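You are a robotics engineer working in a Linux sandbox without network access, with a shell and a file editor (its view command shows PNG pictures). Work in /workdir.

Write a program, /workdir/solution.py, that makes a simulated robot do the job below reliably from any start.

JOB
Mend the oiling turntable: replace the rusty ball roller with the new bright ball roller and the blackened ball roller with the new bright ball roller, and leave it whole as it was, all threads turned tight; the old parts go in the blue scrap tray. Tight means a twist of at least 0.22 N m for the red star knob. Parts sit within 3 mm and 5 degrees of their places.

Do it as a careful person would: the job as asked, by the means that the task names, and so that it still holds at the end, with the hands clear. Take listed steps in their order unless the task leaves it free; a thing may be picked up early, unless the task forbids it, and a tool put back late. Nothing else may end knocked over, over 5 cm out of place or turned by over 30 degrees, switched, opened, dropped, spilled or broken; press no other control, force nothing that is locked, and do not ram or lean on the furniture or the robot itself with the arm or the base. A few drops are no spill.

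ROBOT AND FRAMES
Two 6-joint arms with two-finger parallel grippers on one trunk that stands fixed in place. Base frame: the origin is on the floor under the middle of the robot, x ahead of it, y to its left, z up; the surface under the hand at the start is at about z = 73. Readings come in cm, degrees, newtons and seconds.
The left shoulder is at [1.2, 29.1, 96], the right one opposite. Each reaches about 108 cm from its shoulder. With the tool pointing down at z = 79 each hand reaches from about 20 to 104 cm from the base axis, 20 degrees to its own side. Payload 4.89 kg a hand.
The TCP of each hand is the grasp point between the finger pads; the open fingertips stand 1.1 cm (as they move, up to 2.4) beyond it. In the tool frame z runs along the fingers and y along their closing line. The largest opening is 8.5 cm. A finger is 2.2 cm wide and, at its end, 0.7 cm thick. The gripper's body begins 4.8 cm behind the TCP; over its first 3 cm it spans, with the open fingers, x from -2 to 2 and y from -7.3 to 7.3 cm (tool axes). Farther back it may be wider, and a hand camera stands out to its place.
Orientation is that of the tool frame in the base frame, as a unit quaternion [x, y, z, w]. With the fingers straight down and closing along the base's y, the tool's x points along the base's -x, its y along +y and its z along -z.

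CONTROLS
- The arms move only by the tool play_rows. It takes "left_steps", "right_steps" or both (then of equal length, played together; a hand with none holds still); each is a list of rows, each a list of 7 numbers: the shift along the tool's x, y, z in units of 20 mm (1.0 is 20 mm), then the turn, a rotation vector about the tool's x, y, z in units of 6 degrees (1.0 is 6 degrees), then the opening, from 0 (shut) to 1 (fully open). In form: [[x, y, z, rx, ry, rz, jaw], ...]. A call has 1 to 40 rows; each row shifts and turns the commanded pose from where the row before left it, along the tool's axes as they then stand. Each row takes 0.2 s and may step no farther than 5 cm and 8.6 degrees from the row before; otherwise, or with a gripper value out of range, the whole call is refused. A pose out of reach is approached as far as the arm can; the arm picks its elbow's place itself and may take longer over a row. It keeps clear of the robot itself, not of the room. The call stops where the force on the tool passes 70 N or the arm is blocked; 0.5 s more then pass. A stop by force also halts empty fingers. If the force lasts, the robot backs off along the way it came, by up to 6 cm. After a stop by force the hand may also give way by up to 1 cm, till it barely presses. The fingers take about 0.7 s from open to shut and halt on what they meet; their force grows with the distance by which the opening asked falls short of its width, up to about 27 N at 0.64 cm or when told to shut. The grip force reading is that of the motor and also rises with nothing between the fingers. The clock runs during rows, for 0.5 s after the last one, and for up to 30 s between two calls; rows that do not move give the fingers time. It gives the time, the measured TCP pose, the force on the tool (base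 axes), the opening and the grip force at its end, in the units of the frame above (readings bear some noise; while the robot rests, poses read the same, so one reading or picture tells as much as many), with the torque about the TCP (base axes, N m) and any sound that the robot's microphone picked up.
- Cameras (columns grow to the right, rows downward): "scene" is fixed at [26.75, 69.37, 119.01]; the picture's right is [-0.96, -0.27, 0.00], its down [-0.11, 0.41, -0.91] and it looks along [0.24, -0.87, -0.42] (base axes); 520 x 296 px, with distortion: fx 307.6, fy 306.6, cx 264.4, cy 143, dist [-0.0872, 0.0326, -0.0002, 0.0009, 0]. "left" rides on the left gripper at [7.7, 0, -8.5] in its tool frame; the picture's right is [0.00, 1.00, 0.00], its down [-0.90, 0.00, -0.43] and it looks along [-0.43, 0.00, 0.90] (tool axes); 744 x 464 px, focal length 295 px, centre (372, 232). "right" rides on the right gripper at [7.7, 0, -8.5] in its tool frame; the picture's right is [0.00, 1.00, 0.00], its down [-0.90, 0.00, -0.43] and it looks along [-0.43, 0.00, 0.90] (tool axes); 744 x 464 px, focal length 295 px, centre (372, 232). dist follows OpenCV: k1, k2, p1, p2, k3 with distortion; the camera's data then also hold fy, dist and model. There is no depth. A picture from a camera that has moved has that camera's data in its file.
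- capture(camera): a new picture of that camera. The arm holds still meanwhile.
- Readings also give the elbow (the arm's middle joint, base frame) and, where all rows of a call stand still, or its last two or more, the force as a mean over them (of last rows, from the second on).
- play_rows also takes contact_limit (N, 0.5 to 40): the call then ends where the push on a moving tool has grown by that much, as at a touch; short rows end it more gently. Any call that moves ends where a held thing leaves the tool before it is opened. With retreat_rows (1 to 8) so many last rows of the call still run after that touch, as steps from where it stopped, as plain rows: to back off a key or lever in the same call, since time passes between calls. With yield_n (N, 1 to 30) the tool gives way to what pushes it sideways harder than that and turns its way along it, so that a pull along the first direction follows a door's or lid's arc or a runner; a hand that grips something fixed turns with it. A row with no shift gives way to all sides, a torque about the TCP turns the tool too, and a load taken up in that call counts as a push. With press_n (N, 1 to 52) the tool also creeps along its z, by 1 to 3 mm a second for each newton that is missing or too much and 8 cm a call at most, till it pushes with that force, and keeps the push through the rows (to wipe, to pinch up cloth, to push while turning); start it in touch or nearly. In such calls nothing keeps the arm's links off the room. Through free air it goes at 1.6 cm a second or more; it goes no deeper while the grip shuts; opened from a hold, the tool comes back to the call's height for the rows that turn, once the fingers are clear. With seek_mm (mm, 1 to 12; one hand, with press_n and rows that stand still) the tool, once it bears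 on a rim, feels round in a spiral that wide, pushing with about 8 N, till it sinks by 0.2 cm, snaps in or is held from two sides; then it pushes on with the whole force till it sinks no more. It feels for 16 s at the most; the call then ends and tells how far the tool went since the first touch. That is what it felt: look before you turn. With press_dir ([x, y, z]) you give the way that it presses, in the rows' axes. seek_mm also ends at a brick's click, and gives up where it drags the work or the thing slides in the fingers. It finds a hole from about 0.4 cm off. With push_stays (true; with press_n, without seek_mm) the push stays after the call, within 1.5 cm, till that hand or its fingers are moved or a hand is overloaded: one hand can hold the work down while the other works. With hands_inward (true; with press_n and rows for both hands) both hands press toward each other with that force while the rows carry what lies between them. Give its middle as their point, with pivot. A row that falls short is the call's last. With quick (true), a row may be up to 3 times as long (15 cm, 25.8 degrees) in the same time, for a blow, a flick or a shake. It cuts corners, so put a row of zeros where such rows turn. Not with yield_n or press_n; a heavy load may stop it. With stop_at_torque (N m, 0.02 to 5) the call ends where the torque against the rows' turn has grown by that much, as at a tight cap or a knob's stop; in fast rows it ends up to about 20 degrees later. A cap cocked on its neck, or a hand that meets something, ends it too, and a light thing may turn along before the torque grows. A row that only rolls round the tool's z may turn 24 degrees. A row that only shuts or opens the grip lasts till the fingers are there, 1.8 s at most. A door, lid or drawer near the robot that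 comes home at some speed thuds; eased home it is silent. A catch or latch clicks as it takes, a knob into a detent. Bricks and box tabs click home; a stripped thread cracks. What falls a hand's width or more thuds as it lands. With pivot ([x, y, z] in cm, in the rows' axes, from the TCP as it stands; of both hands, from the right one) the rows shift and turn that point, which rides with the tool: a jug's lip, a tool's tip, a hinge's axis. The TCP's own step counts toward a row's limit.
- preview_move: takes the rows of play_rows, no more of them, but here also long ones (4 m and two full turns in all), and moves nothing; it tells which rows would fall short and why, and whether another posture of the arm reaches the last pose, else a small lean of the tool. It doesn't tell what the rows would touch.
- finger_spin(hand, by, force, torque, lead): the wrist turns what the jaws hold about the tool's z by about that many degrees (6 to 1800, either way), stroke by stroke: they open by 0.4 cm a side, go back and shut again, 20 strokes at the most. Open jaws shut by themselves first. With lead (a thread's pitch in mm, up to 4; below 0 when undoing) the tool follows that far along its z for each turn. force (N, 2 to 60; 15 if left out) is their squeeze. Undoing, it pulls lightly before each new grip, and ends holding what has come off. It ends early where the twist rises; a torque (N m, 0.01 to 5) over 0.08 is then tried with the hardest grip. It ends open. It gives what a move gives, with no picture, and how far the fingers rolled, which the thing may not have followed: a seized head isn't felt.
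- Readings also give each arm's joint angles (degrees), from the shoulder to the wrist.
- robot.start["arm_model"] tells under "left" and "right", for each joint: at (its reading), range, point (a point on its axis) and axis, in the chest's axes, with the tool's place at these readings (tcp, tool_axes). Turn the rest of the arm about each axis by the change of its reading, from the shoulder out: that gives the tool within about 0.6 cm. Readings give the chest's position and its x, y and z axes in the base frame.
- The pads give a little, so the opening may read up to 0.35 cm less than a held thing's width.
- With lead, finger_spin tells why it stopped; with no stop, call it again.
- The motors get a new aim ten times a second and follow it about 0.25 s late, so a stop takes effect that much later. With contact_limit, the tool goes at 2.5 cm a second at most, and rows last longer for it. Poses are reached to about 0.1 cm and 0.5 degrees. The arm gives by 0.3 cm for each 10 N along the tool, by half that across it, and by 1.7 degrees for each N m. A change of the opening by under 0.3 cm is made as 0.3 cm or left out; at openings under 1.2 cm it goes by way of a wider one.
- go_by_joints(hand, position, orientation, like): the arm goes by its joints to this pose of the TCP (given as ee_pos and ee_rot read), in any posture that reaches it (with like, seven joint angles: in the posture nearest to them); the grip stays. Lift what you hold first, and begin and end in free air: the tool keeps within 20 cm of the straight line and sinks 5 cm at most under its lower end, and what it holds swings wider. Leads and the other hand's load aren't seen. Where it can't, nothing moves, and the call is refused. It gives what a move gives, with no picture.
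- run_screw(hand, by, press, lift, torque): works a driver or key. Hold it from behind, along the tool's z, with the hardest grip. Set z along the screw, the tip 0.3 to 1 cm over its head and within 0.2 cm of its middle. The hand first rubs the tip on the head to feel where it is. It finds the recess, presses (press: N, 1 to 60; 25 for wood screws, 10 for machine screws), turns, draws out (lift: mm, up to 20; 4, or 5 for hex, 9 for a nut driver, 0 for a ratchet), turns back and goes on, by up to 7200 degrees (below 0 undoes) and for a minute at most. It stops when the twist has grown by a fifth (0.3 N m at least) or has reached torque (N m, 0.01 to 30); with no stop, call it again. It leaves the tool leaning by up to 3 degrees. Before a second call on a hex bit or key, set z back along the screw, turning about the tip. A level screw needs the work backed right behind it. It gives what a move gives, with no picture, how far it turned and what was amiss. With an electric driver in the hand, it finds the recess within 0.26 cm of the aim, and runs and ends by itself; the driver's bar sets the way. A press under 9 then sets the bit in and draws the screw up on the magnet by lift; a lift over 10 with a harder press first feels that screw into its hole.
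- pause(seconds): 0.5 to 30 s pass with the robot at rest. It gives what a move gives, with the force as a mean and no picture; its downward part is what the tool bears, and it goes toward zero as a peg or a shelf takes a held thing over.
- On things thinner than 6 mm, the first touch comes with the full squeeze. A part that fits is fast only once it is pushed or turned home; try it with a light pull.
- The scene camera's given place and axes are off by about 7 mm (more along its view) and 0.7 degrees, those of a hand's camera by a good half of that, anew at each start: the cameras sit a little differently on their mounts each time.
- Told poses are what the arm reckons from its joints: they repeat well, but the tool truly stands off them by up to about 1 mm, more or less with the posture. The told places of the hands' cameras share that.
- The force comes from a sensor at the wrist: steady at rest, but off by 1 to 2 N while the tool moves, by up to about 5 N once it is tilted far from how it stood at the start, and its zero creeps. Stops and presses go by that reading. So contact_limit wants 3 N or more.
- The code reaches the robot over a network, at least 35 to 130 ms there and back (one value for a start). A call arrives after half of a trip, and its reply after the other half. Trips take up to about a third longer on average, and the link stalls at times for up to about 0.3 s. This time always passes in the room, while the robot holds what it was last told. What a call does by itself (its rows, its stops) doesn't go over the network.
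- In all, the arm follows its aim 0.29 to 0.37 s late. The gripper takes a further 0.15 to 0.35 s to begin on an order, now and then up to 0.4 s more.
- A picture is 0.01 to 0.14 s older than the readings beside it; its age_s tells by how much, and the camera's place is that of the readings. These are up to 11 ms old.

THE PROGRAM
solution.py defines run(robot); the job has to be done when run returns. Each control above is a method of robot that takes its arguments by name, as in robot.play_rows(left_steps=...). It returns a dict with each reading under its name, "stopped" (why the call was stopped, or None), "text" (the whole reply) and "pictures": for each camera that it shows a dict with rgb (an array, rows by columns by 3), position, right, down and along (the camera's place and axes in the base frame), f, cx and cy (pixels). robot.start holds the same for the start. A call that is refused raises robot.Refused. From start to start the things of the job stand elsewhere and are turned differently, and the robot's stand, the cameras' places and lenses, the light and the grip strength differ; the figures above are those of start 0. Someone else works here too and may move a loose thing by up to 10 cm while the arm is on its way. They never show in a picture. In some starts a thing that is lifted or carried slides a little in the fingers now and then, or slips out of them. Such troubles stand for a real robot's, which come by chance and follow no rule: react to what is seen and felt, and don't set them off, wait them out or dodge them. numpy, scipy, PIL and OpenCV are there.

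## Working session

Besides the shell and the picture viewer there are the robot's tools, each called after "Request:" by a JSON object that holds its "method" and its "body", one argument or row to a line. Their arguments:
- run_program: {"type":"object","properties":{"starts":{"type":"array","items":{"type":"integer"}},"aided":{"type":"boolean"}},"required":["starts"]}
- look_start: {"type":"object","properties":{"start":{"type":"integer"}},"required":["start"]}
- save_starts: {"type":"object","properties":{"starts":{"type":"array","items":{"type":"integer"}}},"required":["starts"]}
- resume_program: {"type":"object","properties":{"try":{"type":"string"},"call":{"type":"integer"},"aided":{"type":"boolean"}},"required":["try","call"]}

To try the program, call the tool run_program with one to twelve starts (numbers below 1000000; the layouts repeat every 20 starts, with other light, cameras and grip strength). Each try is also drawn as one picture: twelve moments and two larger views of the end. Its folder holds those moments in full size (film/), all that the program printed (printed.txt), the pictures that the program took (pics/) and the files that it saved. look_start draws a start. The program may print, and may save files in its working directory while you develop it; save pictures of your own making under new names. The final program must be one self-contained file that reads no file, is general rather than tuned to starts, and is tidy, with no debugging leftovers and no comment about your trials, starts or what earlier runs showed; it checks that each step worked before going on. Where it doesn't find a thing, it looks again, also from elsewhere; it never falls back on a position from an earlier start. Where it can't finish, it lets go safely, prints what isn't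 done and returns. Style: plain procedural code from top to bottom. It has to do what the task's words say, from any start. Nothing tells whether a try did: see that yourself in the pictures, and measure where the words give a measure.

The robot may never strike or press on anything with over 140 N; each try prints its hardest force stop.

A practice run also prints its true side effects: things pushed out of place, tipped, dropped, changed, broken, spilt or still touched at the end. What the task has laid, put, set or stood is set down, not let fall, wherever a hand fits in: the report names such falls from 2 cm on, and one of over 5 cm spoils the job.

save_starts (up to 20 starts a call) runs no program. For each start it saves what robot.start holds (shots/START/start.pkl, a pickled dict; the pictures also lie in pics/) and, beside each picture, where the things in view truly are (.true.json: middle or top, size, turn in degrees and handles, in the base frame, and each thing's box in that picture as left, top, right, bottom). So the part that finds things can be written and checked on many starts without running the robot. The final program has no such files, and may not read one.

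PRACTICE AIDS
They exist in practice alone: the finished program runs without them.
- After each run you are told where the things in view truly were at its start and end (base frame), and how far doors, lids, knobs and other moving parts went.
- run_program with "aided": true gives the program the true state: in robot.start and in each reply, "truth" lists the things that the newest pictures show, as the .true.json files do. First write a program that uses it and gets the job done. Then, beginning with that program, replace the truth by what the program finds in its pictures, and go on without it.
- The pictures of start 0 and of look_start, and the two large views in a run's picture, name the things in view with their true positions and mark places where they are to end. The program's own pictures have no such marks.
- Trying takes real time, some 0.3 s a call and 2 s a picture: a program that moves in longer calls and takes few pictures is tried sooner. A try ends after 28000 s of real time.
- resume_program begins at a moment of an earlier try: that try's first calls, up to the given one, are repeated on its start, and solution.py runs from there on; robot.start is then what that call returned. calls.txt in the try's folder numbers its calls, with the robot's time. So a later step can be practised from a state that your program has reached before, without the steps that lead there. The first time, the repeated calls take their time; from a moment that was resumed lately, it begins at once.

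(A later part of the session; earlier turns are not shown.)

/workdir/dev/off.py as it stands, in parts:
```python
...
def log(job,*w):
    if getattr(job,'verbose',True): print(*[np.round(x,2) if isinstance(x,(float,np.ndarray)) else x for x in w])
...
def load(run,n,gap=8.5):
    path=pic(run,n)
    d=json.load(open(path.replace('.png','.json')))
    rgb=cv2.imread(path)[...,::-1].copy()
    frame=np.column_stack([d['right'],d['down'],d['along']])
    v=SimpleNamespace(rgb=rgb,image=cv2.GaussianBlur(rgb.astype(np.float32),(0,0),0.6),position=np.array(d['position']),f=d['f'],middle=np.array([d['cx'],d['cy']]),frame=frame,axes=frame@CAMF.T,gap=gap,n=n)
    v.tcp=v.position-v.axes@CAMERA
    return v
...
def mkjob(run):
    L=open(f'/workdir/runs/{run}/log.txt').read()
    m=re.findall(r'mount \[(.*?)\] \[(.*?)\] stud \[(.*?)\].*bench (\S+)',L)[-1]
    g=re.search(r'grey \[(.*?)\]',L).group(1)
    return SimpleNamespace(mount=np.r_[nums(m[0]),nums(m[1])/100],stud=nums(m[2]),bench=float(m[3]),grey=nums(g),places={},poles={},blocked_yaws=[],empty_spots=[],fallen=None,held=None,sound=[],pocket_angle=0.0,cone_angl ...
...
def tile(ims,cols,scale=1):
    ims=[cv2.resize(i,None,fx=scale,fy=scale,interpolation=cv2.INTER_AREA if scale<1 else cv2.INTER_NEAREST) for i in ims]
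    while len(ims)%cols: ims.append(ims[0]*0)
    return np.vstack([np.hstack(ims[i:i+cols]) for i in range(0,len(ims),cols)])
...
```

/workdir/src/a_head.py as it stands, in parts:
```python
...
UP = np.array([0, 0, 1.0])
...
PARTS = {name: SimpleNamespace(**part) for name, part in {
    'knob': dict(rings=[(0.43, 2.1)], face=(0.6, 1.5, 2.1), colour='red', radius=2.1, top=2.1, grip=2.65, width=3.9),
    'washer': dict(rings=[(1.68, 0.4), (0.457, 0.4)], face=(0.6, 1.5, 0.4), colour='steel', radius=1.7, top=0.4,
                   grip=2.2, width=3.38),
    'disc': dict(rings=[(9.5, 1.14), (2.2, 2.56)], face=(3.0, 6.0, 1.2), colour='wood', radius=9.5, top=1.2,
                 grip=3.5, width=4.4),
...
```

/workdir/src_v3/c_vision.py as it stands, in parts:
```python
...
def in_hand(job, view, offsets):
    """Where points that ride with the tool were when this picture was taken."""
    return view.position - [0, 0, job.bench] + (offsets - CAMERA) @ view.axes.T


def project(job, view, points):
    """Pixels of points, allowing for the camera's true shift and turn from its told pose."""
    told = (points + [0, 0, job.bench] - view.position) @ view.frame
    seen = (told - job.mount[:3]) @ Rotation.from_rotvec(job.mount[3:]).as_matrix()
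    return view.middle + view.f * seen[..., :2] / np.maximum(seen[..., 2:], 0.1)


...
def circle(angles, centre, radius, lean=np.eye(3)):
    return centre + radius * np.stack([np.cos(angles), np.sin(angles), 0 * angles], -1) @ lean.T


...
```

Request:
{"method": "run_program", "body": {
  "starts": [210,211,212,213,214,215,216,217,218,219]
}}

```text
start 210: the program ran to its end; ended at 772 s after 498 calls; force stops 0; side effects: none; picture: runs/033_start210/film.png
truly, at the start (base frame, cm): turntable base middle [55.2, -9.9, 77.6], turned -96.0 degrees; bright ball roller middle [40.5, -32.7, 74.4], turned -64.0 degrees; bright ball roller middle [38.0, -24.3, 75.0], turned -75.0 degrees; turntable disc middle [55.2, -9.9, 80.8], turned -96.0 degrees; brass bush middle [55.2, -9.9, 78.3], turned -96.0 degrees; wide washer middle [55.2, -9.9, 81.1], turned -96.0 degrees; red star knob middle [55.2, -9.9, 82.4], turned -96.0 degrees; turn scrap top [32.5, 12.8, 73.4], turned -94.0 degrees; yellow duster middle [57.0, -46.4, 75.8], its own corners [[54.4, -43.5, 73.9], [57.6, -54.3, 73.7], [56.2, -43.4, 78.1], [58.3, -37.4, 76.5]], 18% lying open; finishing box leaflet middle [79.4, -54.5, 86.3], turned -90.0 degrees; turntable leaflet middle [78.9, -8.1, 86.3], turned -93.0 degrees; folded green t-shirt middle [71.8, 48.6, 75.9], turned -89.0 degrees; folded green t-shirt middle [73.5, 49.1, 73.9], turned -91.0 degrees; wax brush middle [38.5, -39.5, 78.3], turned -90.0 degrees; red stain bottle middle [38.5, -46.7, 77.0], turned -90.0 degrees; finishing box middle [56.0, -55.5, 75.0], turned -90.0 degrees
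truly, at the end (base frame, cm): turntable base middle [55.3, -9.8, 77.6], turned -96.0 degrees; turntable disc middle [55.3, -9.7, 80.8], turned -97.0 degrees; wide washer middle [55.3, -9.7, 81.1], turned -117.0 degrees; red star knob middle [55.3, -9.8, 82.4], turned 33.0 degrees; rusty ball roller middle [32.6, 15.1, 74.8], turned -6.0 degrees; blackened ball roller middle [32.3, 10.7, 74.8], turned -16.0 degrees; turn scrap top [32.5, 12.8, 73.4], turned -94.0 degrees; turntable leaflet middle [78.9, -8.1, 86.3], turned -93.0 degrees; pale drawer middle [33.5, -5.0, 77.4], turned -83.0 degrees; spare roller holder middle [37.4, -21.6, 73.9], turned -74.0 degrees; blue scrap tray middle [32.5, 12.8, 74.5], turned -94.0 degrees; wax brush middle [38.5, -39.5, 78.3], turned -90.0 degrees
Trying again: the second new roller left the fingers.
The turntable is mended; the knob took a twist of at least 0.30 N m.

start 211: the program ran to its end; ended at 672 s after 455 calls; force stops 0; side effects: none; picture: runs/033_start211/film.png
truly, at the start (base frame, cm): turntable base middle [53.7, -7.4, 77.6], turned -86.0 degrees; bright ball roller middle [43.7, -25.9, 75.0], turned -92.0 degrees; bright ball roller middle [36.7, -31.5, 74.4], turned -116.0 degrees; bright ball roller middle [51.1, -1.1, 75.9], turned -86.0 degrees; turntable disc middle [53.7, -7.4, 80.8], turned -86.0 degrees; brass bush middle [53.7, -7.4, 78.3], turned -86.0 degrees; wide washer middle [53.7, -7.4, 81.1], turned -86.0 degrees; red star knob middle [53.7, -7.4, 82.4], turned -86.0 degrees; turn scrap top [40.9, 16.6, 73.4], turned -92.0 degrees; yellow duster middle [62.0, -46.3, 75.8], its own corners [[59.4, -43.5, 73.9], [62.6, -54.3, 73.7], [61.2, -43.4, 78.1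], [63.3, -37.4, 76.5]], 18% lying open; wax brush middle [43.5, -39.5, 78.3], turned -90.0 degrees; red stain bottle middle [43.5, -46.7, 77.0], turned -90.0 degrees; finishing box leaflet middle [84.4, -54.5, 86.3], turned -90.0 degrees; cork block middle [43.5, -53.9, 76.5], turned -90.0 degrees; spare roller holder middle [43.5, -28.7, 73.9], turned -92.0 degrees; finishing box middle [61.0, -55.5, 75.0], turned -90.0 degrees
truly, at the end (base frame, cm): turntable base middle [53.8, -7.5, 77.6], turned -86.0 degrees; bright ball roller middle [51.3, -1.3, 75.9], turned -86.0 degrees; turntable disc middle [53.9, -7.6, 80.8], turned -86.0 degrees; wide washer middle [53.9, -7.6, 81.1], turned -82.0 degrees; red star knob middle [53.8, -7.5, 82.4], turned 37.0 degrees; rusty ball roller middle [41.0, 18.9, 74.8], turned -6.0 degrees; blackened ball roller middle [40.9, 14.4, 74.8], turned 5.0 degrees; turn scrap top [41.0, 16.6, 73.4], turned -92.0 degrees; pale drawer middle [38.5, -5.0, 77.4], turned -83.0 degrees; turntable leaflet middle [85.2, -9.5, 86.3], turned -97.0 degrees; blue scrap tray middle [41.0, 16.6, 74.5], turned -92.0 degrees; spare roller holder middle [43.6, -28.8, 73.9], turned -93.0 degrees; wax brush middle [43.5, -39.5, 78.3], turned -90.0 degrees
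The turntable is mended; the knob took a twist of at least 0.30 N m.

start 212: the program ran to its end; ended at 693 s after 457 calls; force stops 0; side effects: none; picture: runs/033_start212/film.png
truly, at the start (base frame, cm): turntable base middle [48.6, -13.2, 77.6], turned -86.0 degrees; bright ball roller middle [27.1, -23.4, 74.4], turned 105.0 degrees; bright ball roller middle [47.0, -19.8, 75.9], turned -86.0 degrees; bright ball roller middle [31.9, -33.6, 74.4], turned -139.0 degrees; turntable disc middle [48.6, -13.2, 80.8], turned -86.0 degrees; brass bush middle [48.6, -13.2, 78.3], turned -86.0 degrees; wide washer middle [48.6, -13.2, 81.1], turned -86.0 degrees; red star knob middle [48.6, -13.2, 82.4], turned -86.0 degrees; yellow duster middle [52.0, -46.4, 75.8], its own corners [[49.4, -43.5, 73.9], [52.6, -54.3, 73.7], [51.2, -43.4, 78.1], [53.3, -37.4, 76.5]], 18% lying open; turntable leaflet middle [72.9, -6.3, 86.3], turned -92.0 degrees; wax brush middle [33.5, -39.5, 78.3], turned -90.0 degrees; finishing box leaflet middle [74.4, -54.5, 86.3], turned -90.0 degrees; red stain bottle middle [33.5, -46.7, 77.0], turned -90.0 degrees; finishing box middle [51.0, -55.5, 75.0], turned -90.0 degrees; spare roller holder middle [32.6, -23.9, 73.9], turned -81.0 degrees; cork block middle [33.5, -53.9, 76.5], turned -90.0 degrees
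truly, at the end (base frame, cm): turntable base middle [48.7, -13.2, 77.6], turned -86.0 degrees; bright ball roller middle [47.0, -19.8, 75.9], turned -87.0 degrees; turntable disc middle [48.8, -13.3, 80.8], turned -86.0 degrees; brass bush middle [48.7, -13.2, 78.3], turned -86.0 degrees; wide washer middle [48.7, -13.2, 81.1], turned -86.0 degrees; red star knob middle [48.7, -13.2, 82.4], turned -74.0 degrees; rusty ball roller middle [30.9, 11.5, 74.8], turned -156.0 degrees; blackened ball roller middle [32.0, 7.2, 74.8], turned -166.0 degrees; turn scrap top [31.4, 9.3, 73.4], turned 105.0 degrees; turntable leaflet middle [72.9, -6.3, 86.3], turned -92.0 degrees; pale drawer middle [28.5, -5.0, 77.4], turned -83.0 degrees; spare roller holder middle [32.6, -23.9, 73.9], turned -81.0 degrees; blue scrap tray middle [31.4, 9.3, 74.5], turned 105.0 degrees; wax brush middle [33.5, -39.5, 78.3], turned -90.0 degrees; yellow duster middle [52.0, -46.4, 75.8], its own corners [[49.4, -43.5, 73.9], [52.6, -54.3, 73.7], [51.2, -43.4, 78.1], [53.3, -37.4, 76.5]], 18% lying open
The turntable is mended; the knob took a twist of at least 0.30 N m.

start 213: the program ran to its end; ended at 694 s after 448 calls; force stops 0; side effects: none; picture: runs/033_start213/film.png
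truly, at the start (base frame, cm): turntable base middle [47.6, -7.4, 77.6], turned -97.0 degrees; bright ball roller middle [28.7, -21.7, 75.0], turned -89.0 degrees; bright ball roller middle [44.8, -13.5, 75.9], turned -97.0 degrees; bright ball roller middle [31.5, -31.3, 74.4], turned -63.0 degrees; turntable disc middle [47.6, -7.4, 80.8], turned -97.0 degrees; brass bush middle [47.6, -7.4, 78.3], turned -97.0 degrees; wide washer middle [47.6, -7.4, 81.1], turned -97.0 degrees; red star knob middle [47.6, -7.4, 82.4], turned -97.0 degrees; rusty ball roller middle [40.9, -6.6, 75.9], turned -97.0 degrees; finishing box leaflet middle [74.4, -54.5, 86.3], turned -90.0 degrees; yellow duster middle [52.0, -46.4, 75.8], its own corners [[49.4, -43.5, 73.9], [52.6, -54.3, 73.7], [51.2, -43.5, 78.1], [53.3, -37.4, 76.5]], 18% lying open; turntable leaflet middle [70.8, -8.2, 86.3], turned -90.0 degrees; finishing box middle [51.0, -55.5, 75.0], turned -90.0 degrees; folded green t-shirt middle [66.9, 48.6, 75.9], turned -89.0 degrees; folded green t-shirt middle [68.6, 49.1, 73.9], turned -91.0 degrees; wax brush middle [33.5, -39.5, 78.3], turned -90.0 degrees
truly, at the end (base frame, cm): turntable base middle [47.7, -7.3, 77.6], turned -96.0 degrees; bright ball roller middle [44.9, -13.5, 75.9], turned -96.0 degrees; bright ball roller middle [40.9, -6.6, 75.9], turned -62.0 degrees; turntable disc middle [47.8, -7.4, 80.8], turned -96.0 degrees; brass bush middle [47.7, -7.4, 78.3], turned -96.0 degrees; wide washer middle [47.6, -7.3, 81.1], turned -104.0 degrees; red star knob middle [47.7, -7.3, 82.4], turned 29.0 degrees; rusty ball roller middle [27.1, 12.2, 74.8], turned -87.0 degrees; blackened ball roller middle [26.9, 7.8, 74.8], turned -167.0 degrees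; turn scrap top [27.1, 10.0, 73.4], turned -92.0 degrees; turntable leaflet middle [70.8, -8.2, 86.3], turned -90.0 degrees; pale drawer middle [28.5, -5.0, 77.4], turned -83.0 degrees; blue scrap tray middle [27.1, 10.0, 74.5], turned -92.0 degrees; spare roller holder middle [28.7, -24.4, 73.9], turned -89.0 degrees
The turntable is mended; the knob took a twist of at least 0.30 N m.

start 214: the program ran to its end; ended at 785 s after 515 calls; force stops 0; side effects: none; picture: runs/033_start214/film.png
truly, at the start (base frame, cm): turntable base middle [43.3, -5.2, 77.6], turned -88.0 degrees; bright ball roller middle [26.7, -27.8, 75.0], turned -78.0 degrees; bright ball roller middle [41.4, -11.7, 75.9], turned -88.0 degrees; bright ball roller middle [36.2, -24.6, 74.4], turned -70.0 degrees; turntable disc middle [43.3, -5.2, 80.8], turned -88.0 degrees; brass bush middle [43.3, -5.2, 78.3], turned -88.0 degrees; wide washer middle [43.3, -5.2, 81.1], turned -88.0 degrees; red star knob middle [43.3, -5.2, 82.4], turned -88.0 degrees; turn scrap top [36.1, 18.9, 73.4], turned -73.0 degrees; turntable leaflet middle [66.0, -4.0, 86.3], turned -89.0 degrees; yellow duster middle [52.0, -46.4, 75.8], its own corners [[49.4, -43.5, 73.9], [52.6, -54.3, 73.7], [51.2, -43.4, 78.1], [53.3, -37.4, 76.5]], 18% lying open; finishing box leaflet middle [74.4, -54.5, 86.3], turned -90.0 degrees; folded green t-shirt middle [66.8, 48.6, 75.9], turned -89.0 degrees; blue scrap tray middle [36.1, 18.9, 74.5], turned -73.0 degrees; folded green t-shirt middle [68.5, 49.1, 73.9], turned -91.0 degrees; wax brush middle [33.5, -39.5, 78.3], turned -90.0 degrees
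truly, at the end (base frame, cm): turntable base middle [43.4, -5.2, 77.6], turned -88.0 degrees; bright ball roller middle [41.5, -11.7, 75.9], turned -88.0 degrees; turntable disc middle [43.3, -5.2, 80.8], turned -88.0 degrees; brass bush middle [43.3, -5.2, 78.3], turned -88.0 degrees; wide washer middle [43.3, -5.1, 81.1], turned -77.0 degrees; red star knob middle [43.4, -5.2, 82.4], turned 34.0 degrees; rusty ball roller middle [35.4, 21.2, 74.8], turned -118.0 degrees; blackened ball roller middle [36.6, 17.0, 74.8], turned -168.0 degrees; turn scrap top [36.1, 18.9, 73.4], turned -73.0 degrees; turntable leaflet middle [66.0, -4.0, 86.3], turned -89.0 degrees; pale drawer middle [28.5, -5.0, 77.4], turned -83.0 degrees; blue scrap tray middle [36.1, 18.9, 74.5], turned -73.0 degrees; spare roller holder middle [27.3, -30.6, 73.9], turned -78.0 degrees
Trying again: the disc left the fingers.
The turntable is mended; the knob took a twist of at least 0.30 N m.

start 215: the program ran to its end; ended at 683 s after 454 calls; force stops 0; side effects: none; picture: runs/033_start215/film.png
truly, at the start (base frame, cm): turntable base middle [52.0, -7.6, 77.6], turned -87.0 degrees; bright ball roller middle [41.3, -26.1, 74.4], turned 31.0 degrees; bright ball roller middle [40.2, -33.4, 74.4], turned 91.0 degrees; turntable disc middle [52.0, -7.6, 80.8], turned -87.0 degrees; brass bush middle [52.0, -7.6, 78.3], turned -87.0 degrees; wide washer middle [52.0, -7.6, 81.1], turned -87.0 degrees; red star knob middle [52.0, -7.6, 82.4], turned -87.0 degrees; turn scrap top [39.4, 16.9, 73.4], turned -90.0 degrees; finishing box leaflet middle [79.4, -54.5, 86.3], turned -90.0 degrees; yellow duster middle [57.0, -46.4, 75.8], its own corners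 [[54.4, -43.5, 73.9], [57.6, -54.3, 73.7], [56.2, -43.5, 78.1], [58.3, -37.4, 76.5]], 18% lying open; blue scrap tray middle [39.4, 16.9, 74.5], turned -90.0 degrees; wax brush middle [38.5, -39.5, 78.3], turned -90.0 degrees; finishing box middle [56.0, -55.5, 75.0], turned -90.0 degrees; red stain bottle middle [38.5, -46.7, 77.0], turned -90.0 degrees; turntable leaflet middle [76.4, -8.2, 86.3], turned -83.0 degrees; cork block middle [38.5, -53.9, 76.5], turned -90.0 degrees
truly, at the end (base frame, cm): turntable base middle [52.0, -7.4, 77.6], turned -86.0 degrees; turntable disc middle [52.1, -7.5, 80.8], turned -87.0 degrees; wide washer middle [52.0, -7.5, 81.1], turned -86.0 degrees; red star knob middle [52.0, -7.4, 82.4], turned 39.0 degrees; rusty ball roller middle [39.4, 19.2, 74.8], turned -17.0 degrees; blackened ball roller middle [39.4, 14.8, 74.8], turned -176.0 degrees; turn scrap top [39.4, 16.9, 73.4], turned -90.0 degrees; turntable leaflet middle [76.4, -8.2, 86.3], turned -83.0 degrees; pale drawer middle [33.5, -5.0, 77.4], turned -83.0 degrees; blue scrap tray middle [39.4, 16.9, 74.5], turned -90.0 degrees; spare roller holder middle [33.6, -26.5, 73.9], turned -82.0 degrees
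The turntable is mended; the knob took a twist of at least 0.30 N m.

start 216: the program ran to its end; ended at 921 s after 577 calls; force stops 0; side effects: none; picture: runs/033_start216/film.png
truly, at the start (base frame, cm): turntable base middle [50.1, -17.2, 77.6], turned -91.0 degrees; bright ball roller middle [27.2, -20.1, 74.4], turned 32.0 degrees; bright ball roller middle [26.6, -28.2, 74.4], turned 116.0 degrees; turntable disc middle [50.1, -17.2, 80.8], turned -91.0 degrees; brass bush middle [50.1, -17.2, 78.3], turned -91.0 degrees; wide washer middle [50.1, -17.2, 81.1], turned -91.0 degrees; red star knob middle [50.1, -17.2, 82.4], turned -91.0 degrees; turn scrap top [39.7, 7.4, 73.4], turned 1.0 degrees; turntable leaflet middle [75.7, -4.5, 86.3], turned -94.0 degrees; wax brush middle [33.5, -39.5, 78.3], turned -90.0 degrees; red stain bottle middle [33.5, -46.7, 77.0], turned -90.0 degrees; yellow duster middle [52.0, -46.4, 75.8], its own corners [[49.4, -43.5, 73.9], [52.6, -54.3, 73.7], [51.2, -43.4, 78.1], [53.3, -37.4, 76.5]], 18% lying open; blue scrap tray middle [39.7, 7.4, 74.5], turned 1.0 degrees; cork block middle [33.5, -53.9, 76.5], turned -90.0 degrees; black stain bottle middle [26.0, -43.1, 77.0], turned -90.0 degrees; brown wax stick middle [26.0, -50.3, 76.8], turned -90.0 degrees
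truly, at the end (base frame, cm): turntable base middle [50.1, -17.1, 77.6], turned -91.0 degrees; turntable disc middle [50.1, -17.0, 80.8], turned -93.0 degrees; brass bush middle [50.1, -17.0, 78.3], turned -97.0 degrees; wide washer middle [38.2, -4.6, 73.2], turned 141.0 degrees; red star knob middle [55.1, 0.8, 74.0], turned -65.0 degrees; rusty ball roller middle [37.3, 7.5, 74.8], turned -91.0 degrees; blackened ball roller middle [41.6, 7.4, 74.8], turned -91.0 degrees; turn scrap top [39.7, 7.4, 73.4], turned 1.0 degrees; spare roller holder middle [34.1, -28.9, 73.9], turned -95.0 degrees; turntable leaflet middle [75.7, -4.5, 86.3], turned -94.0 degrees; wax brush middle [33.5, -39.5, 78.3], turned -90.0 degrees; yellow duster middle [52.0, -46.4, 75.8], its own corners [[49.4, -43.5, 73.9], [52.6, -54.3, 73.7], [51.2, -43.4, 78.1], [53.3, -37.4, 76.5]], 18% lying open; pale drawer middle [28.5, -5.0, 77.4], turned -83.0 degrees; blue scrap tray middle [39.7, 7.4, 74.5], turned 1.0 degrees; red stain bottle middle [33.5, -46.7, 77.0], turned -90.0 degrees; black stain bottle middle [26.0, -43.1, 77.0], turned -90.0 degrees
Trying again: the bush does not take the stud.
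Trying again: the bush does not take the stud.
Trying again: the bush does not take the stud.
Trying again: the bush does not take the stud.
Trying again: the bush does not take the stud.
Trying again: the bush does not take the stud.
Stopped because the base does not hold five bright rollers. Not done: put back the disc; put back the washer; screw the knob tight.

start 217: the program ran to its end; ended at 801 s after 529 calls; force stops 0; side effects: none; picture: runs/033_start217/film.png
truly, at the start (base frame, cm): turntable base middle [52.4, -8.7, 77.6], turned -94.0 degrees; bright ball roller middle [33.7, -24.4, 75.0], turned -76.0 degrees; bright ball roller middle [49.9, -15.0, 75.9], turned -94.0 degrees; bright ball roller middle [41.4, -25.4, 74.4], turned -132.0 degrees; turntable disc middle [52.4, -8.7, 80.8], turned -94.0 degrees; brass bush middle [52.4, -8.7, 78.3], turned -94.0 degrees; wide washer middle [52.4, -8.7, 81.1], turned -94.0 degrees; red star knob middle [52.4, -8.7, 82.4], turned -94.0 degrees; turn scrap top [40.0, 13.0, 73.4], turned -95.0 degrees; wax brush middle [38.5, -39.5, 78.3], turned -90.0 degrees; yellow duster middle [57.0, -46.4, 75.8], its own corners [[54.4, -43.5, 73.9], [57.6, -54.3, 73.7], [56.2, -43.4, 78.1], [58.3, -37.4, 76.5]], 18% lying open; red stain bottle middle [38.5, -46.7, 77.0], turned -90.0 degrees; blue scrap tray middle [40.0, 13.0, 74.5], turned -95.0 degrees; spare roller holder middle [34.3, -27.1, 73.9], turned -76.0 degrees; black stain bottle middle [31.0, -43.1, 77.0], turned -90.0 degrees; cork block middle [38.5, -53.9, 76.5], turned -90.0 degrees
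truly, at the end (base frame, cm): turntable base middle [52.4, -8.7, 77.6], turned -94.0 degrees; bright ball roller middle [49.8, -15.0, 75.9], turned -94.0 degrees; turntable disc middle [52.3, -8.6, 80.8], turned -95.0 degrees; wide washer middle [52.4, -8.6, 81.1], turned -85.0 degrees; red star knob middle [52.4, -8.7, 82.4], turned 31.0 degrees; rusty ball roller middle [40.1, 15.1, 74.8], turned -24.0 degrees; blackened ball roller middle [39.8, 10.8, 74.8], turned -14.0 degrees; turn scrap top [40.0, 13.0, 73.4], turned -95.0 degrees; turntable leaflet middle [75.4, -7.7, 86.3], turned -87.0 degrees; pale drawer middle [33.5, -5.0, 77.4], turned -83.0 degrees; blue scrap tray middle [40.0, 13.0, 74.5], turned -95.0 degrees; spare roller holder middle [34.3, -27.1, 73.9], turned -76.0 degrees; wax brush middle [38.5, -39.5, 78.3], turned -90.0 degrees
Trying again: the second new roller left the fingers.
The turntable is mended; the knob took a twist of at least 0.30 N m.

start 218: the program ran to its end; ended at 670 s after 451 calls; force stops 0; side effects: none; picture: runs/033_start218/film.png
truly, at the start (base frame, cm): turntable base middle [46.4, -8.9, 77.6], turned -97.0 degrees; bright ball roller middle [28.5, -23.4, 75.0], turned -92.0 degrees; bright ball roller middle [35.1, -26.3, 74.4], turned -16.0 degrees; turntable disc middle [46.4, -8.9, 80.8], turned -97.0 degrees; brass bush middle [46.4, -8.9, 78.3], turned -97.0 degrees; wide washer middle [46.4, -8.9, 81.1], turned -97.0 degrees; red star knob middle [46.4, -8.9, 82.4], turned -97.0 degrees; turntable leaflet middle [73.0, -6.2, 86.3], turned -92.0 degrees; wax brush middle [33.5, -39.5, 78.3], turned -90.0 degrees; folded green t-shirt middle [66.9, 48.6, 75.9],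 turned -89.0 degrees; yellow duster middle [52.0, -46.4, 75.8], its own corners [[49.4, -43.5, 73.9], [52.6, -54.3, 73.7], [51.2, -43.5, 78.1], [53.3, -37.4, 76.5]], 18% lying open; folded green t-shirt middle [68.6, 49.1, 73.9], turned -91.0 degrees; blue scrap tray middle [31.3, 11.9, 74.5], turned -102.0 degrees; spare roller holder middle [28.4, -26.2, 73.9], turned -92.0 degrees; red stain bottle middle [33.5, -46.7, 77.0], turned -90.0 degrees; pale drawer middle [28.5, -5.0, 77.4], turned -83.0 degrees
truly, at the end (base frame, cm): turntable base middle [46.5, -9.0, 77.6], turned -97.0 degrees; turntable disc middle [46.4, -9.1, 80.8], turned -97.0 degrees; wide washer middle [46.5, -9.1, 81.1], turned -98.0 degrees; red star knob middle [46.5, -9.0, 82.4], turned 28.0 degrees; rusty ball roller middle [31.8, 14.1, 74.8], turned -38.0 degrees; blackened ball roller middle [30.8, 9.7, 74.8], turned -27.0 degrees; turn scrap top [31.3, 11.9, 73.4], turned -102.0 degrees; turntable leaflet middle [73.0, -6.2, 86.3], turned -92.0 degrees; pale drawer middle [28.5, -5.0, 77.4], turned -83.0 degrees; blue scrap tray middle [31.3, 11.9, 74.5], turned -102.0 degrees; spare roller holder middle [28.4, -26.2, 73.9], turned -92.0 degrees; wax brush middle [33.5, -39.5, 78.3], turned -90.0 degrees
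The turntable is mended; the knob took a twist of at least 0.30 N m.

start 219: the program ran to its end; ended at 741 s after 451 calls; force stops 0; side effects: none; picture: runs/033_start219/film.png
truly, at the start (base frame, cm): turntable base middle [54.1, -14.2, 77.6], turned -81.0 degrees; bright ball roller middle [35.0, -20.4, 75.0], turned -123.0 degrees; bright ball roller middle [31.9, -25.1, 75.0], turned -123.0 degrees; turntable disc middle [54.1, -14.2, 80.8], turned -81.0 degrees; brass bush middle [54.1, -14.2, 78.3], turned -81.0 degrees; wide washer middle [54.1, -14.2, 81.1], turned -81.0 degrees; red star knob middle [54.1, -14.2, 82.4], turned -81.0 degrees; turn scrap top [41.0, 19.0, 73.4], turned -63.0 degrees; finishing box leaflet middle [79.4, -49.5, 86.3], turned -90.0 degrees; yellow duster middle [57.0, -41.4, 75.8], its own corners [[54.4, -38.5, 73.9], [57.6, -49.3, 73.7], [56.2, -38.4, 78.1], [58.3, -32.4, 76.5]], 18% lying open; turntable leaflet middle [78.7, 2.4, 86.3], turned -94.0 degrees; finishing box middle [56.0, -50.5, 75.0], turned -90.0 degrees; pale drawer middle [33.5, 0.0, 77.4], turned -83.0 degrees; wax brush middle [38.5, -34.5, 78.3], turned -90.0 degrees; blue scrap tray middle [41.0, 19.0, 74.5], turned -63.0 degrees; cork block middle [38.5, -48.9, 76.5], turned -90.0 degrees
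truly, at the end (base frame, cm): turntable base middle [54.1, -14.3, 77.6], turned -81.0 degrees; turntable disc middle [54.2, -14.3, 80.8], turned -81.0 degrees; wide washer middle [54.2, -14.3, 81.1], turned -83.0 degrees; red star knob middle [54.1, -14.3, 82.4], turned 43.0 degrees; rusty ball roller middle [39.9, 21.0, 74.8], turned -111.0 degrees; blackened ball roller middle [41.9, 17.0, 74.8], turned -141.0 degrees; turn scrap top [41.0, 19.0, 73.4], turned -63.0 degrees; turntable leaflet middle [78.7, 2.4, 86.3], turned -94.0 degrees; pale drawer middle [33.5, 0.0, 77.4], turned -83.0 degrees; spare roller holder middle [33.5, -22.7, 73.9], turned -122.0 degrees; wax brush middle [38.5, -34.5, 78.3], turned -90.0 degrees; yellow duster middle [57.0, -41.4, 75.8], its own corners [[54.4, -38.5, 73.9], [57.6, -49.3, 73.7], [56.2, -38.4, 78.1], [58.3, -32.4, 76.5]], 18% lying open; blue scrap tray middle [41.0, 19.0, 74.5], turned -63.0 degrees; red stain bottle middle [38.5, -41.7, 77.0], turned -90.0 degrees; black stain bottle middle [31.0, -38.1, 77.0], turned -90.0 degrees
The turntable is mended; the knob took a twist of at least 0.30 N m.
```

```bash
cd /workdir; sed -n '/put back the disc/,$p' runs/033_start216/log.txt | grep -v "   pocket\|   spot" | cut -c1-200 | head -60; grep -E "mount|turntable" runs/033_start216/log.txt; tail -22 runs/033_start216/log.txt | cut -c1-200
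```

```text
 436.1 #303 ===== put back the disc real 872
 440.6 #307 FOUND disc [55.41 20.33 -0.07]  T -
 445.3 #311    measure (10.0, 2.63) [ 50.06 -17.13  -0.  ] moved [ 0.    0.01 -0.  ] score 0.77 share 0.67
 445.3 #311 BASE [ 50.06 -17.13  -0.  ] 34.75 ['steel', 'steel', 'steel', 'steel', 'steel'] T -
 445.3 #312 attitude disc [55.41 20.33  3.43] -30.0 0.0 room 1.58
 453.6 #316    measure (9.5, 1.14) [55.43 20.34 -0.07] moved [0.02 0.   0.  ] score 0.65 share 0.77
 458.9 #319 closed disc p [55.39 20.39  3.46] F [0.5, -0.7, 0.5] Tz -0.01 gap 4.35 gf 26.5 J7 -20.8 
 458.9 #320 HOLD disc score 0.31 fixed [0.67 0.14 0.  ] 0.2 loose [ 0.01  0.03 -0.01] -0.18 0.23 offset [0.6  0.12 3.53] T - 
 466.4 #322 carried disc p [ 49.93 -17.05  15.3 ] F [0.2, 0.3, -2.8] Tz 0.0 gap 4.35 gf 26.8 J7 12.9 
 467.3 #324 HOLD disc score 0.28 fixed [-0.41 -0.35  0.  ] 0.12 loose [-0.01  0.1  -0.  ] 0.72 0.22 offset [ 0.19 -0.24  3.53] T - 
 467.3 #324 bush [0.16 0.16 0.5 ] 0.9 T -
 472.0 #328 bush [0.16 0.16 0.6 ] 0.86 T -
 479.1 #330 bush [0.16 0.12 0.4 ] 0.86 T -
 483.8 #332 bush [0.16 0.16 0.5 ] 0.86 T -
 485.1 #334 bush [0.16 0.16 0.5 ] 0.85 T -
 485.1 #334 MISHAP the bush does not take the stud p [ 50.27 -17.08  13.19] F [-2.4, -1.6, -3.1] Tz 0.0 gap 4.35 gf 26.4 J7 13.0 stopped in row 3 (left hand): the force on the tool changed by as much
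 485.1 #334 spot disc [38.8 26. ] free 13.6
 492.1 #336 carried disc p [38.66 25.95 15.33] F [0.6, -0.4, -3.5] Tz 0.0 gap 4.35 gf 26.6 J7 -24.4 
 500.6 #339 set down disc [0. 0. 0.] -0.07 p [39.09 26.13  3.47] F [0.4, 0.4, -1.6] Tz 0.01 gap 4.35 gf 26.4 J7 -25.4 stopped in row 13 (left hand): the force on the tool changed by as muc
 502.0 #340 let go disc [38.79 26.03 -0.06] p [39.08 26.13  3.48] F [0.2, 0.3, 0.3] Tz 0.0 gap 5.79 gf 0.0 J7 -25.4 
 507.3 #345 FOUND disc [39.06 26.13 -0.08]  T -
 512.4 #349    measure (10.0, 2.63) [ 50.07 -17.15  -0.  ] moved [ 0.01 -0.02 -0.  ] score 0.76 share 0.64
 512.4 #349 BASE [ 50.07 -17.15  -0.  ] 34.75 ['steel', 'steel', 'steel', 'steel', 'steel'] T -
 512.4 #350 attitude disc [39.06 26.13  3.42] 30.0 0.0 room 1.6
 520.9 #354    measure (9.5, 1.14) [39.11 26.13 -0.08] moved [0.05 0.   0.  ] score 0.65 share 0.71
 527.1 #358 closed disc p [39.1  26.18  3.44] F [0.6, -0.3, 0.3] Tz 0.02 gap 4.42 gf 26.9 J7 34.2 
 527.1 #359 HOLD disc score 0.31 fixed [0.72 0.15 0.01] 0.21 loose [-0.   -0.01  0.03] 1.18 0.2 offset [0.71 0.1  3.52] T - 
 535.3 #361 carried disc p [ 50.15 -17.14  15.18] F [0.5, 0.2, -3.5] Tz -0.02 gap 4.42 gf 27.1 J7 72.6 
 536.3 #363 HOLD disc score 0.31 fixed [-0.42 -0.21 -0.  ] 0.25 loose [-0.02  0.02 -0.14] 1.62 0.23 offset [ 0.29 -0.11  3.52] T - 
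 536.3 #363 bush [0.04 0.16 0.4 ] 0.88 T -
 540.0 #366 bush [0.12 0.12 0.5 ] 0.83 T -
 547.1 #368 bush [-0.04  0.16  0.4 ] 0.88 T -
 551.3 #370 bush [0.04 0.16 0.4 ] 0.87 T -
 552.8 #372 bush [0.04 0.16 0.5 ] 0.78 T -
 552.8 #372 MISHAP the bush does not take the stud p [ 50.35 -16.99  13.26] F [-1.7, -3.3, -2.9] Tz 0.01 gap 4.42 gf 26.3 J7 72.8 stopped in row 4 (left hand): the force on the tool changed by as much
 552.8 #372 spot disc [38.8 26. ] free 13.6
 559.8 #374 carried disc p [38.64 26.08 15.27] F [0.3, -0.9, -2.8] Tz 0.0 gap 4.42 gf 27.1 J7 34.7 
 568.3 #377 set down disc [0. 0. 0.] -0.1 p [39.03 26.2   3.42] F [0.7, -0.5, -2.4] Tz 0.0 gap 4.42 gf 26.6 J7 34.5 stopped in row 13 (left hand): the force on the tool changed by as muc
 569.7 #378 let go disc [38.84 25.96 -0.1 ] p [39.02 26.2   3.42] F [0.9, 0.0, 0.3] Tz 0.0 gap 5.82 gf 0.1 J7 34.5 
 575.8 #384 FOUND disc [38.92 26.2  -0.08]  T -
 580.9 #388    measure (10.0, 2.63) [ 50.06 -17.14  -0.01] moved [-0.02  0.   -0.  ] score 0.79 share 0.69
 580.9 #388 BASE [ 50.06 -17.14  -0.01] 34.75 ['steel', 'steel', 'steel', 'steel', 'steel'] T -
 580.9 #389 attitude disc [38.92 26.2   3.42] -30.0 0.0 room 1.72
 589.4 #393    measure (9.5, 1.14) [38.93 26.21 -0.08] moved [0.02 0.01 0.  ] score 0.63 share 0.74
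 594.9 #396 closed disc p [38.9  26.21  3.4 ] F [0.3, 0.3, 0.3] Tz -0.03 gap 4.35 gf 26.9 J7 -25.9 
 594.9 #397 HOLD disc score 0.3 fixed [0.64 0.09 0.  ] 0.21 loose [ 0.   -0.   -0.01] 0.05 0.2 offset [0.61 0.12 3.48] T - 
 603.1 #399 carried disc p [ 49.99 -17.26  15.39] F [1.2, 0.4, -3.5] Tz 0.0 gap 4.35 gf 26.8 J7 12.5 
 604.1 #401 HOLD disc score 0.27 fixed [-0.4  0.2  0. ] 0.12 loose [ 0.01 -0.02  0.04] -0.94 0.2 offset [0.21 0.32 3.48] T - 
 604.1 #401 bush [-0.2 -0.2  0.7] 0.67 T -
 608.0 #404 bush [-0.2 -0.2  2.1] 0.47 T -
 615.1 #406 bush [-0.2 -0.2  2.2] 0.45 T -
 622.2 #408 bush [-0.2 -0.2  2.1] 0.68 T -
 624.9 #410 bush [-0.2 -0.2  0.7] 0.4 T -
 624.9 #410 MISHAP the bush does not take the stud p [ 50.06 -17.25  12.86] F [1.0, 0.7, -3.0] Tz 0.0 gap 4.35 gf 26.0 J7 13.1 stopped in row 10 (left hand): the force on the tool changed by as muc
 624.9 #410 spot disc [38.8 26. ] free 13.6
 632.0 #412 carried disc p [38.88 26.04 15.29] F [0.5, -0.5, -2.7] Tz -0.01 gap 4.35 gf 26.9 J7 -25.5 
 640.5 #415 set down disc [0. 0. 0.] -0.09 p [38.81 25.62  3.39] F [0.6, 0.1, -1.5] Tz -0.01 gap 4.35 gf 26.8 J7 -24.8 stopped in row 13 (left hand): the force on the tool changed by as muc
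 641.9 #416 let go disc [38.78 25.99 -0.09] p [38.8  25.62  3.39] F [-0.1, 0.3, 0.7] Tz 0.0 gap 5.79 gf 0.1 J7 -24.8 
 647.2 #421 FOUND disc [38.82 25.59 -0.09]  T -
 652.3 #425    measure (10.0, 2.63) [ 50.06 -17.13  -0.01] moved [ 0.01  0.02 -0.  ] score 0.79 share 0.74
  23.6 #20 turntable [ 49.8 -16.    0. ] 0.27 grey [ 5.16 -0.03  0.  ]
  42.7 #40 mount [-0.2   0.04 -1.51] [0.05 0.34 0.05] stud [ 50.09 -17.15   0.  ] disc [-0.01  0.01] bench 73.0 share 0.91 T -
  55.2 #46 mount [-0.2   0.04 -1.52] [0.05 0.34 0.05] stud [ 50.09 -17.15   0.  ] disc [-0.01  0.01] bench 73.0 share 0.91 T -
 874.2 #548 HOLD disc score 0.29 fixed [0.78 0.14 0.  ] 0.15 loose [ 0.01 -0.01 -0.01] -0.18 0.15 offset [0.79 0.16 3.48] T - 
 882.4 #550 carried disc p [ 50.01 -17.1   15.28] F [0.1, -0.1, -3.3] Tz -0.01 gap 4.35 gf 26.5 J7 12.8 
 883.4 #552 HOLD disc score 0.27 fixed [-1.08 -0.18 -0.  ] 0.21 loose [ 0.05  0.02 -0.06] 0.23 0.24 offset [-0.29 -0.02  3.47] T - 
 883.4 #552 bush [-0.08  0.04  0.1 ] 0.95 T -
 883.4 #552    measure (1.3, 5.2) [ 50.33 -17.32   9.71] moved [-0.05  0.03  0.  ] score 0.93 share 0.51
 891.7 #560 bush [-0.16  0.08  0.7 ] 0.86 T -
 898.8 #562 bush [-0.2   0.12  0.8 ] 0.87 T -
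 905.9 #564 bush [-0.2   0.12  0.2 ] 0.91 T -
 905.9 #564    measure (1.3, 5.2) [ 50.23 -17.12   7.98] moved [-0.11  0.09  0.  ] score 0.84 share 0.49
 909.2 #565 disc down 2.8 p [ 50.   -17.01  10.57] F [0.3, -0.3, -3.7] Tz -0.01 gap 4.35 gf 26.6 J7 12.3 stopped in row 13 (left hand): the force on the tool changed by as muc
 910.5 #566 let go disc [ 50.23 -17.16   7.09] p [ 49.92 -16.94  10.64] F [0.5, 0.1, -0.4] Tz -0.02 gap 5.82 gf 0.0 J7 12.3 
 916.0 #572    spot disc [ 49.43 -16.36   6.49] score 0.31
 916.0 #572 FOUND disc [ 49.39 -16.43   6.16]  T -
 919.0 #576    measure (10.0, 2.63) [ 50.08 -17.08  -0.01] moved [ 0.02  0.02 -0.  ] score 0.45 share 0.32
 919.0 #576    pocket [ 54.32 -11.74   1.5 ] score -0.15 {'steel': 0, 'rust': 0, 'soot': 0} [0.17 0.33 0.04]
 919.0 #576    pocket [ 46.31 -11.39   1.5 ] score -0.03 {'steel': 15, 'rust': 0, 'soot': 0} [0.31 0.3  0.05]
 919.0 #576    pocket [ 43.51 -18.9    1.5 ] score 0.1 {'steel': 26, 'rust': 0, 'soot': 0} [0.31 0.27 0.04]
 919.0 #576    pocket [ 49.78 -23.89   1.5 ] score 0.05 {'steel': 149, 'rust': 0, 'soot': 0} [0.39 0.15 0.04]
 919.0 #576    pocket [ 56.47 -19.46   1.5 ] score 0.07 {'steel': 83, 'rust': 0, 'soot': 0} [0.36 0.19 0.03]
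 919.0 #576 BASE [ 50.08 -17.08  -0.01] 51.5 [None, None, None, None, None] T -
 919.0 #576 GAVE UP the base does not hold five bright rollers
 920.5 #577 END real 1979
```

```bash
cd /workdir; grep -h "HOLD disc" runs/033_start216/log.txt | head -3 | cut -c1-160; for d in runs/033_* runs/022_*; do echo $d $(grep mount $d/log.txt | tail -1 | cut -c12-70) $(grep -h "HOLD disc" $d/log.txt | sed 's/.*score \(\S*\) fixed \(\[[^]]*\]\) \(\S*\).*/\1 \2 \3;/' | head -4); done; cat dev/off.py | head -60
```

```text
 239.7 #163 HOLD disc score 0.24 fixed [ 0.21 -0.05  0.  ] 0.22 loose [ 0.    0.01 -0.  ] 0.76 0.23 offset [ 0.21 -0.07  3.51] T - 
 248.0 #167 HOLD disc score 0.29 fixed [-0.72 -0.46  0.  ] 0.12 loose [-0.    0.04 -0.02] -0.92 0.18 offset [-0.5  -0.53  3.51] T - 
 458.9 #320 HOLD disc score 0.31 fixed [0.67 0.14 0.  ] 0.2 loose [ 0.01  0.03 -0.01] -0.18 0.23 offset [0.6  0.12 3.53] T - 
runs/033_start210 wind 0.3 p [55.3 -9.77 10.95] F [0.0, -0.9, 0.4] Tz -0.31 0.48 [ 0.05 -0.03 -0. ] 0.45; 0.53 [-0.01 -0.04 -0. ] 0.35; 0.44 [ 0.07 -0.01 -0. ] 0.32; 0.54 [-0. -0.03 -0. ] 0.42;
runs/033_start211 wind 0.3 p [53.83 -7.51 10.96] F [-1.6, 0.8, 0.8] Tz -0.27 0.48 [-0.01 0.04 -0. ] 0.51; 0.55 [-0. 0.02 0. ] 0.49; 0.44 [ 0.05 -0.02 -0. ] 0.38; 0.57 [ 0.01 0.01 -0. ] 0.35;
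runs/033_start212 wind 0.3 p [ 48.67 -13.19 10.9 ] F [-0.7, 0.5, 0.6] Tz -0 0.52 [ 0.05 -0.01 -0. ] 0.34; 0.58 [-0.01 0.08 -0. ] 0.44; 0.44 [0.06 0.01 0. ] 0.26; 0.5 [-0.09 -0.04 -0. ] 0.37;
runs/033_start213 wind 0.3 p [47.67 -7.32 10.97] F [2.4, -0.8, 0.3] Tz -0.13 0.52 [ 0.03 0. -0. ] 0.43; 0.54 [-0. -0. -0.] 0.48; 0.44 [ 0.07 0. -0. ] 0.32; 0.56 [-0. 0.03 -0. ] 0.39;
runs/033_start214 wind 0.3 p [43.34 -5.19 10.88] F [-0.2, -0.7, 0.8] Tz -0.2 0.47 [ 0.02 -0.07 -0. ] 0.41; 0.51 [-0. 0.01 -0. ] 0.48; 0.41 [ 0. -0.04 -0. ] 0.28; 0.38 [ 0.15 -0.04 -0. ] 0.28;
runs/033_start215 wind 0.3 p [52.01 -7.41 10.95] F [0.0, -0.3, -0.3] Tz -0.2 0.46 [ 0.01 0.02 -0. ] 0.38; 0.54 [ 0. 0. -0.] 0.34; 0.44 [-0.01 -0.02 -0. ] 0.27; 0.49 [-0.01 0.02 -0. ] 0.34;
runs/033_start216 mount [-0.2 0.04 -1.52] [0.05 0.34 0.05] stud [ 50.09 -17 0.24 [ 0.21 -0.05 0. ] 0.22; 0.29 [-0.72 -0.46 0. ] 0.12; 0.31 [0.67 0.14 0. ] 0.2; 0.28 [-0.41 -0.35 0. ] 0.12;
runs/033_start217 wind 0.3 p [52.39 -8.69 11.01] F [1.4, 0.4, 0.7] Tz -0.28 0.48 [-0.01 -0.01 -0. ] 0.44; 0.51 [-0.01 0.01 0. ] 0.45; 0.41 [-0.01 0.08 -0. ] 0.32; 0.48 [-0.06 -0.08 -0. ] 0.28;
runs/033_start218 wind 0.3 p [46.45 -8.97 10.95] F [-0.3, 0.8, 1.7] Tz -0.28 0.5 [ 0.07 0.05 -0. ] 0.32; 0.53 [ 0. -0.02 -0. ] 0.32; 0.44 [ 0.07 0.02 -0. ] 0.28; 0.51 [-0.01 0.02 -0. ] 0.29;
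runs/033_start219 wind 0.3 p [ 54.11 -14.29 10.99] F [1.3, 0.9, 0.5] Tz -0. 0.44 [ 0.07 -0.01 -0. ] 0.42; 0.5 [-0.01 -0.02 -0. ] 0.42; 0.4 [-0.01 -0.11 -0. ] 0.31; 0.53 [-0.01 -0. -0. ] 0.37;
runs/022_start200 wind 0.3 p [53.79 -9.39 11.02] F [-0.8, -0.3, -0.1] Tz -0. 0.48 [-0.03 -0.05 -0. ] 0.32; 0.54 [ 0. -0.01 -0. ] 0.34; 0.44 [-0.02 -0.03 -0. ] 0.36; 0.56 [-0. 0. -0.] 0.44;
runs/022_start201 wind 0.3 p [ 49. -18.55 10.99] F [0.1, -0.5, 0.0] Tz -0 0.48 [0.04 0.01 0. ] 0.36; 0.46 [-0.01 -0.04 0. ] 0.41; 0.42 [ 0.02 0.03 -0. ] 0.29; 0.48 [-0.01 -0.01 -0. ] 0.34;
runs/022_start202 wind 0.3 p [ 52.43 -13.83 10.97] F [0.3, 0.6, 1.1] Tz -0. 0.48 [-0.01 -0.04 -0. ] 0.38; 0.51 [ 0.01 0.01 -0. ] 0.36; 0.41 [ 0.06 -0.05 0. ] 0.31; 0.5 [-0.06 -0. -0. ] 0.41;
runs/022_start203 wind 0.3 p [55.67 -9.12 10.9 ] F [-0.3, -0.1, -1.4] Tz -0. 0.49 [ 0.05 0.01 -0. ] 0.47; 0.54 [0. 0.03 0. ] 0.39; 0.41 [ 0.01 0.02 -0. ] 0.34; 0.51 [-0. 0.01 -0. ] 0.45;
runs/022_start204 mount [ 0.31 -0.02 -0.93] [ 0.16 0.75 -0.24] stud [ 54.56
runs/022_start205 wind 0.3 p [ 50.85 -11.97 10.91] F [-0.3, 0.7, 1.7] Tz -0 0.55 [-0.01 0.02 -0. ] 0.58; 0.55 [ 0. -0. -0.] 0.68; 0.47 [ 0.03 -0.03 -0. ] 0.4; 0.56 [-0. 0. -0.] 0.44;
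runs/022_start206 wind 0.3 p [ 46.91 -24.09 10.92] F [1.0, -0.9, 0.7] Tz -0 0.5 [-0. -0.02 -0. ] 0.48; 0.52 [-0.01 -0.02 -0. ] 0.41; 0.41 [ 0.07 0.09 -0. ] 0.32; 0.44 [ 0.11 0.06 -0. ] 0.4;
runs/022_start207 wind 0.3 p [ 49.23 -10.78 10.94] F [-1.0, 0.7, 1.5] Tz -0 0.49 [ 0.01 0. -0. ] 0.4; 0.53 [-0. -0. -0.] 0.41; 0.43 [ 0.04 -0.01 -0. ] 0.32; 0.43 [ 0.03 -0. -0. ] 0.32;
runs/022_start208 wind 0.3 p [48.75 1.23 10.99] F [0.2, 0.1, 0.8] Tz -0.19 0.49 [-0.03 0.02 -0. ] 0.39; 0.5 [-0.01 0.02 -0. ] 0.44; 0.4 [-0. 0.01 -0. ] 0.32; 0.5 [-0.07 0.07 -0. ] 0.34;
runs/022_start209 wind 0.3 p [ 53.73 -10.6 10.91] F [-1.0, 0.0, 1.3] Tz -0 0.44 [ 0.02 -0.05 -0. ] 0.31; 0.49 [ 0.01 0.04 -0. ] 0.34; 0.45 [ 0.07 0.01 -0. ] 0.33; 0.48 [-0. 0.01 -0. ] 0.36;
import sys,glob,json,os,time,re
src=''.join(open(f).read() for f in sorted(glob.glob('/workdir/src/[a-x]_*.py')))
exec(src)
np.set_printoptions(suppress=True,linewidth=200)
def log(job,*w):
    if getattr(job,'verbose',True): print(*[np.round(x,2) if isinstance(x,(float,np.ndarray)) else x for x in w])
def true(job,name): return ''
CAMF=CAMERA_AXES
def files(run): return sorted(glob.glob(f'/workdir/runs/{run}/pics/*_left.png'),key=lambda p:int(os.path.basename(p).split('_')[0]))[1:]
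def numbers(run): return [int(l.split()[0]) for l in open(f'/workdir/runs/{run}/calls.txt') if 'capture' in l]
def pic(run,n): return files(run)[numbers(run).index(n)]
def load(run,n,gap=8.5):
    path=pic(run,n)
    d=json.load(open(path.replace('.png','.json')))
    rgb=cv2.imread(path)[...,::-1].copy()
    frame=np.column_stack([d['right'],d['down'],d['along']])
    v=SimpleNamespace(rgb=rgb,image=cv2.GaussianBlur(rgb.astype(np.float32),(0,0),0.6),position=np.array(d['position']),f=d['f'],middle=np.array([d['cx'],d['cy']]),frame=frame,axes=frame@CAMF.T,gap=gap,n=n)
    v.tcp=v.position-v.axes@CAMERA
    return v
def nums(s): return np.array([float(x) for x in s.split()])
def mkjob(run):
    L=open(f'/workdir/runs/{run}/log.txt').read()
    m=re.findall(r'mount \[(.*?)\] \[(.*?)\] stud \[(.*?)\].*bench (\S+)',L)[-1]
    g=re.search(r'grey \[(.*?)\]',L).group(1)
    return SimpleNamespace(mount=np.r_[nums(m[0]),nums(m[1])/100],stud=nums(m[2]),bench=float(m[3]),grey=nums(g),places={},poles={},blocked_yaws=[],empty_spots=[],fallen=None,held=None,sound=[],pocket_angle=0.0,cone_angle=0.0)
def survey_views(run): return [load(run,n) for n in numbers(run)[:7 if int(run[:3])<24 else 8]]
def things(i):
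    seen={}
    for c in ['scene','left','right']:
        for t in json.load(open(f'/workdir/shots/{i%20}/pics/000_{c}.true.json'))['things']:
            seen[(t['name'],tuple(t.get('centre',t.get('top'))))]=t
    return list(seen.values())
def tile(ims,cols,scale=1):
    ims=[cv2.resize(i,None,fx=scale,fy=scale,interpolation=cv2.INTER_AREA if scale<1 else cv2.INTER_NEAREST) for i in ims]
    while len(ims)%cols: ims.append(ims[0]*0)
    return np.vstack([np.hstack(ims[i:i+cols]) for i in range(0,len(ims),cols)])
def draw_map(h):
    im=cv2.applyColorMap(np.uint8(np.clip(h,0,14)/14*255),cv2.COLORMAP_JET); im[h==0]=200; im[h>=UNSEEN]=0
    return im[::-1,::-1].copy()
def setup(run):
    job=mkjob(run); job.verbose=False; vs=survey_views(run)
    job.tray=spot_tray(job,vs)
    job.places.update({name: job.stud + [0, 0, SEAT[name]] for name in ('knob', 'washer', 'disc')})
    for name in ('first new roller','second new roller'): job.places[name]=spot_anywhere(job,vs,name)
    map_bench(job,vs); job.verbose=True
    return job,vs
```

```bash
cd /workdir; for d in runs/0[23]*; do grep -h " mount \[" $d/log.txt 2>/dev/null| tail -1 | sed 's/.*mount \[\([^]]*\)\] \[\([^]]*\)\].*/\1 \2/'; done | sort -u | python3 -c "
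import sys,numpy as np
a=np.array([[float(x) for x in l.split()] for l in sys.stdin]); print(len(a),a.mean(0).round(2),a.std(0).round(2),a.min(0),a.max(0)); print(np.sort(a[:,2]))"
cat > /tmp/v.py <<'EOF'
exec(open('/workdir/dev/off.py').read())
ims=[]
for run,n in (('033_start216',320),('033_start216',324),('033_start215',None)):
    job=mkjob(run)
    if n is None: n=int(re.findall(r'#(\d+) HOLD disc',open(f'/workdir/runs/{run}/log.txt').read())[2])
    v=load(run,n,4.35); im=v.rgb.copy()
    foot=in_hand(job,v,np.array([0,0,3.5]))
    for r,h in PARTS['disc'].rings+[(1.3,5.2-1.65)]:
        for p in project(job,v,circle(np.linspace(0,6.28,60),foot+h*UP,r)): cv2.circle(im,tuple(int(x) for x in p),1,(255,0,0),-1)
    ims.append(im)
cv2.imwrite('/workdir/dev/a.png',tile(ims,2)[...,::-1])
EOF
python3 /tmp/v.py
```

```text
60 [ 0.03  0.04 -0.09 -0.28  0.13 -0.01] [0.2  0.23 0.49 0.41 0.42 0.39] [-0.41 -0.44 -1.52 -1.29 -0.85 -0.94] [0.71 0.61 1.12 0.8  0.92 0.73]
[-1.52 -1.06 -1.03 -0.93 -0.85 -0.64 -0.64 -0.59 -0.59 -0.54 -0.5  -0.49
 -0.4  -0.39 -0.37 -0.31 -0.3  -0.29 -0.29 -0.29 -0.28 -0.27 -0.25 -0.22
 -0.21 -0.21 -0.15 -0.13 -0.1  -0.05 -0.05 -0.05 -0.04 -0.01  0.07  0.08
  0.1   0.1   0.11  0.13  0.14  0.14  0.17  0.18  0.18  0.2   0.22  0.22
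  0.27  0.3   0.31  0.32  0.42  0.44  0.47  0.5   0.73  0.98  0.99  1.12]
```

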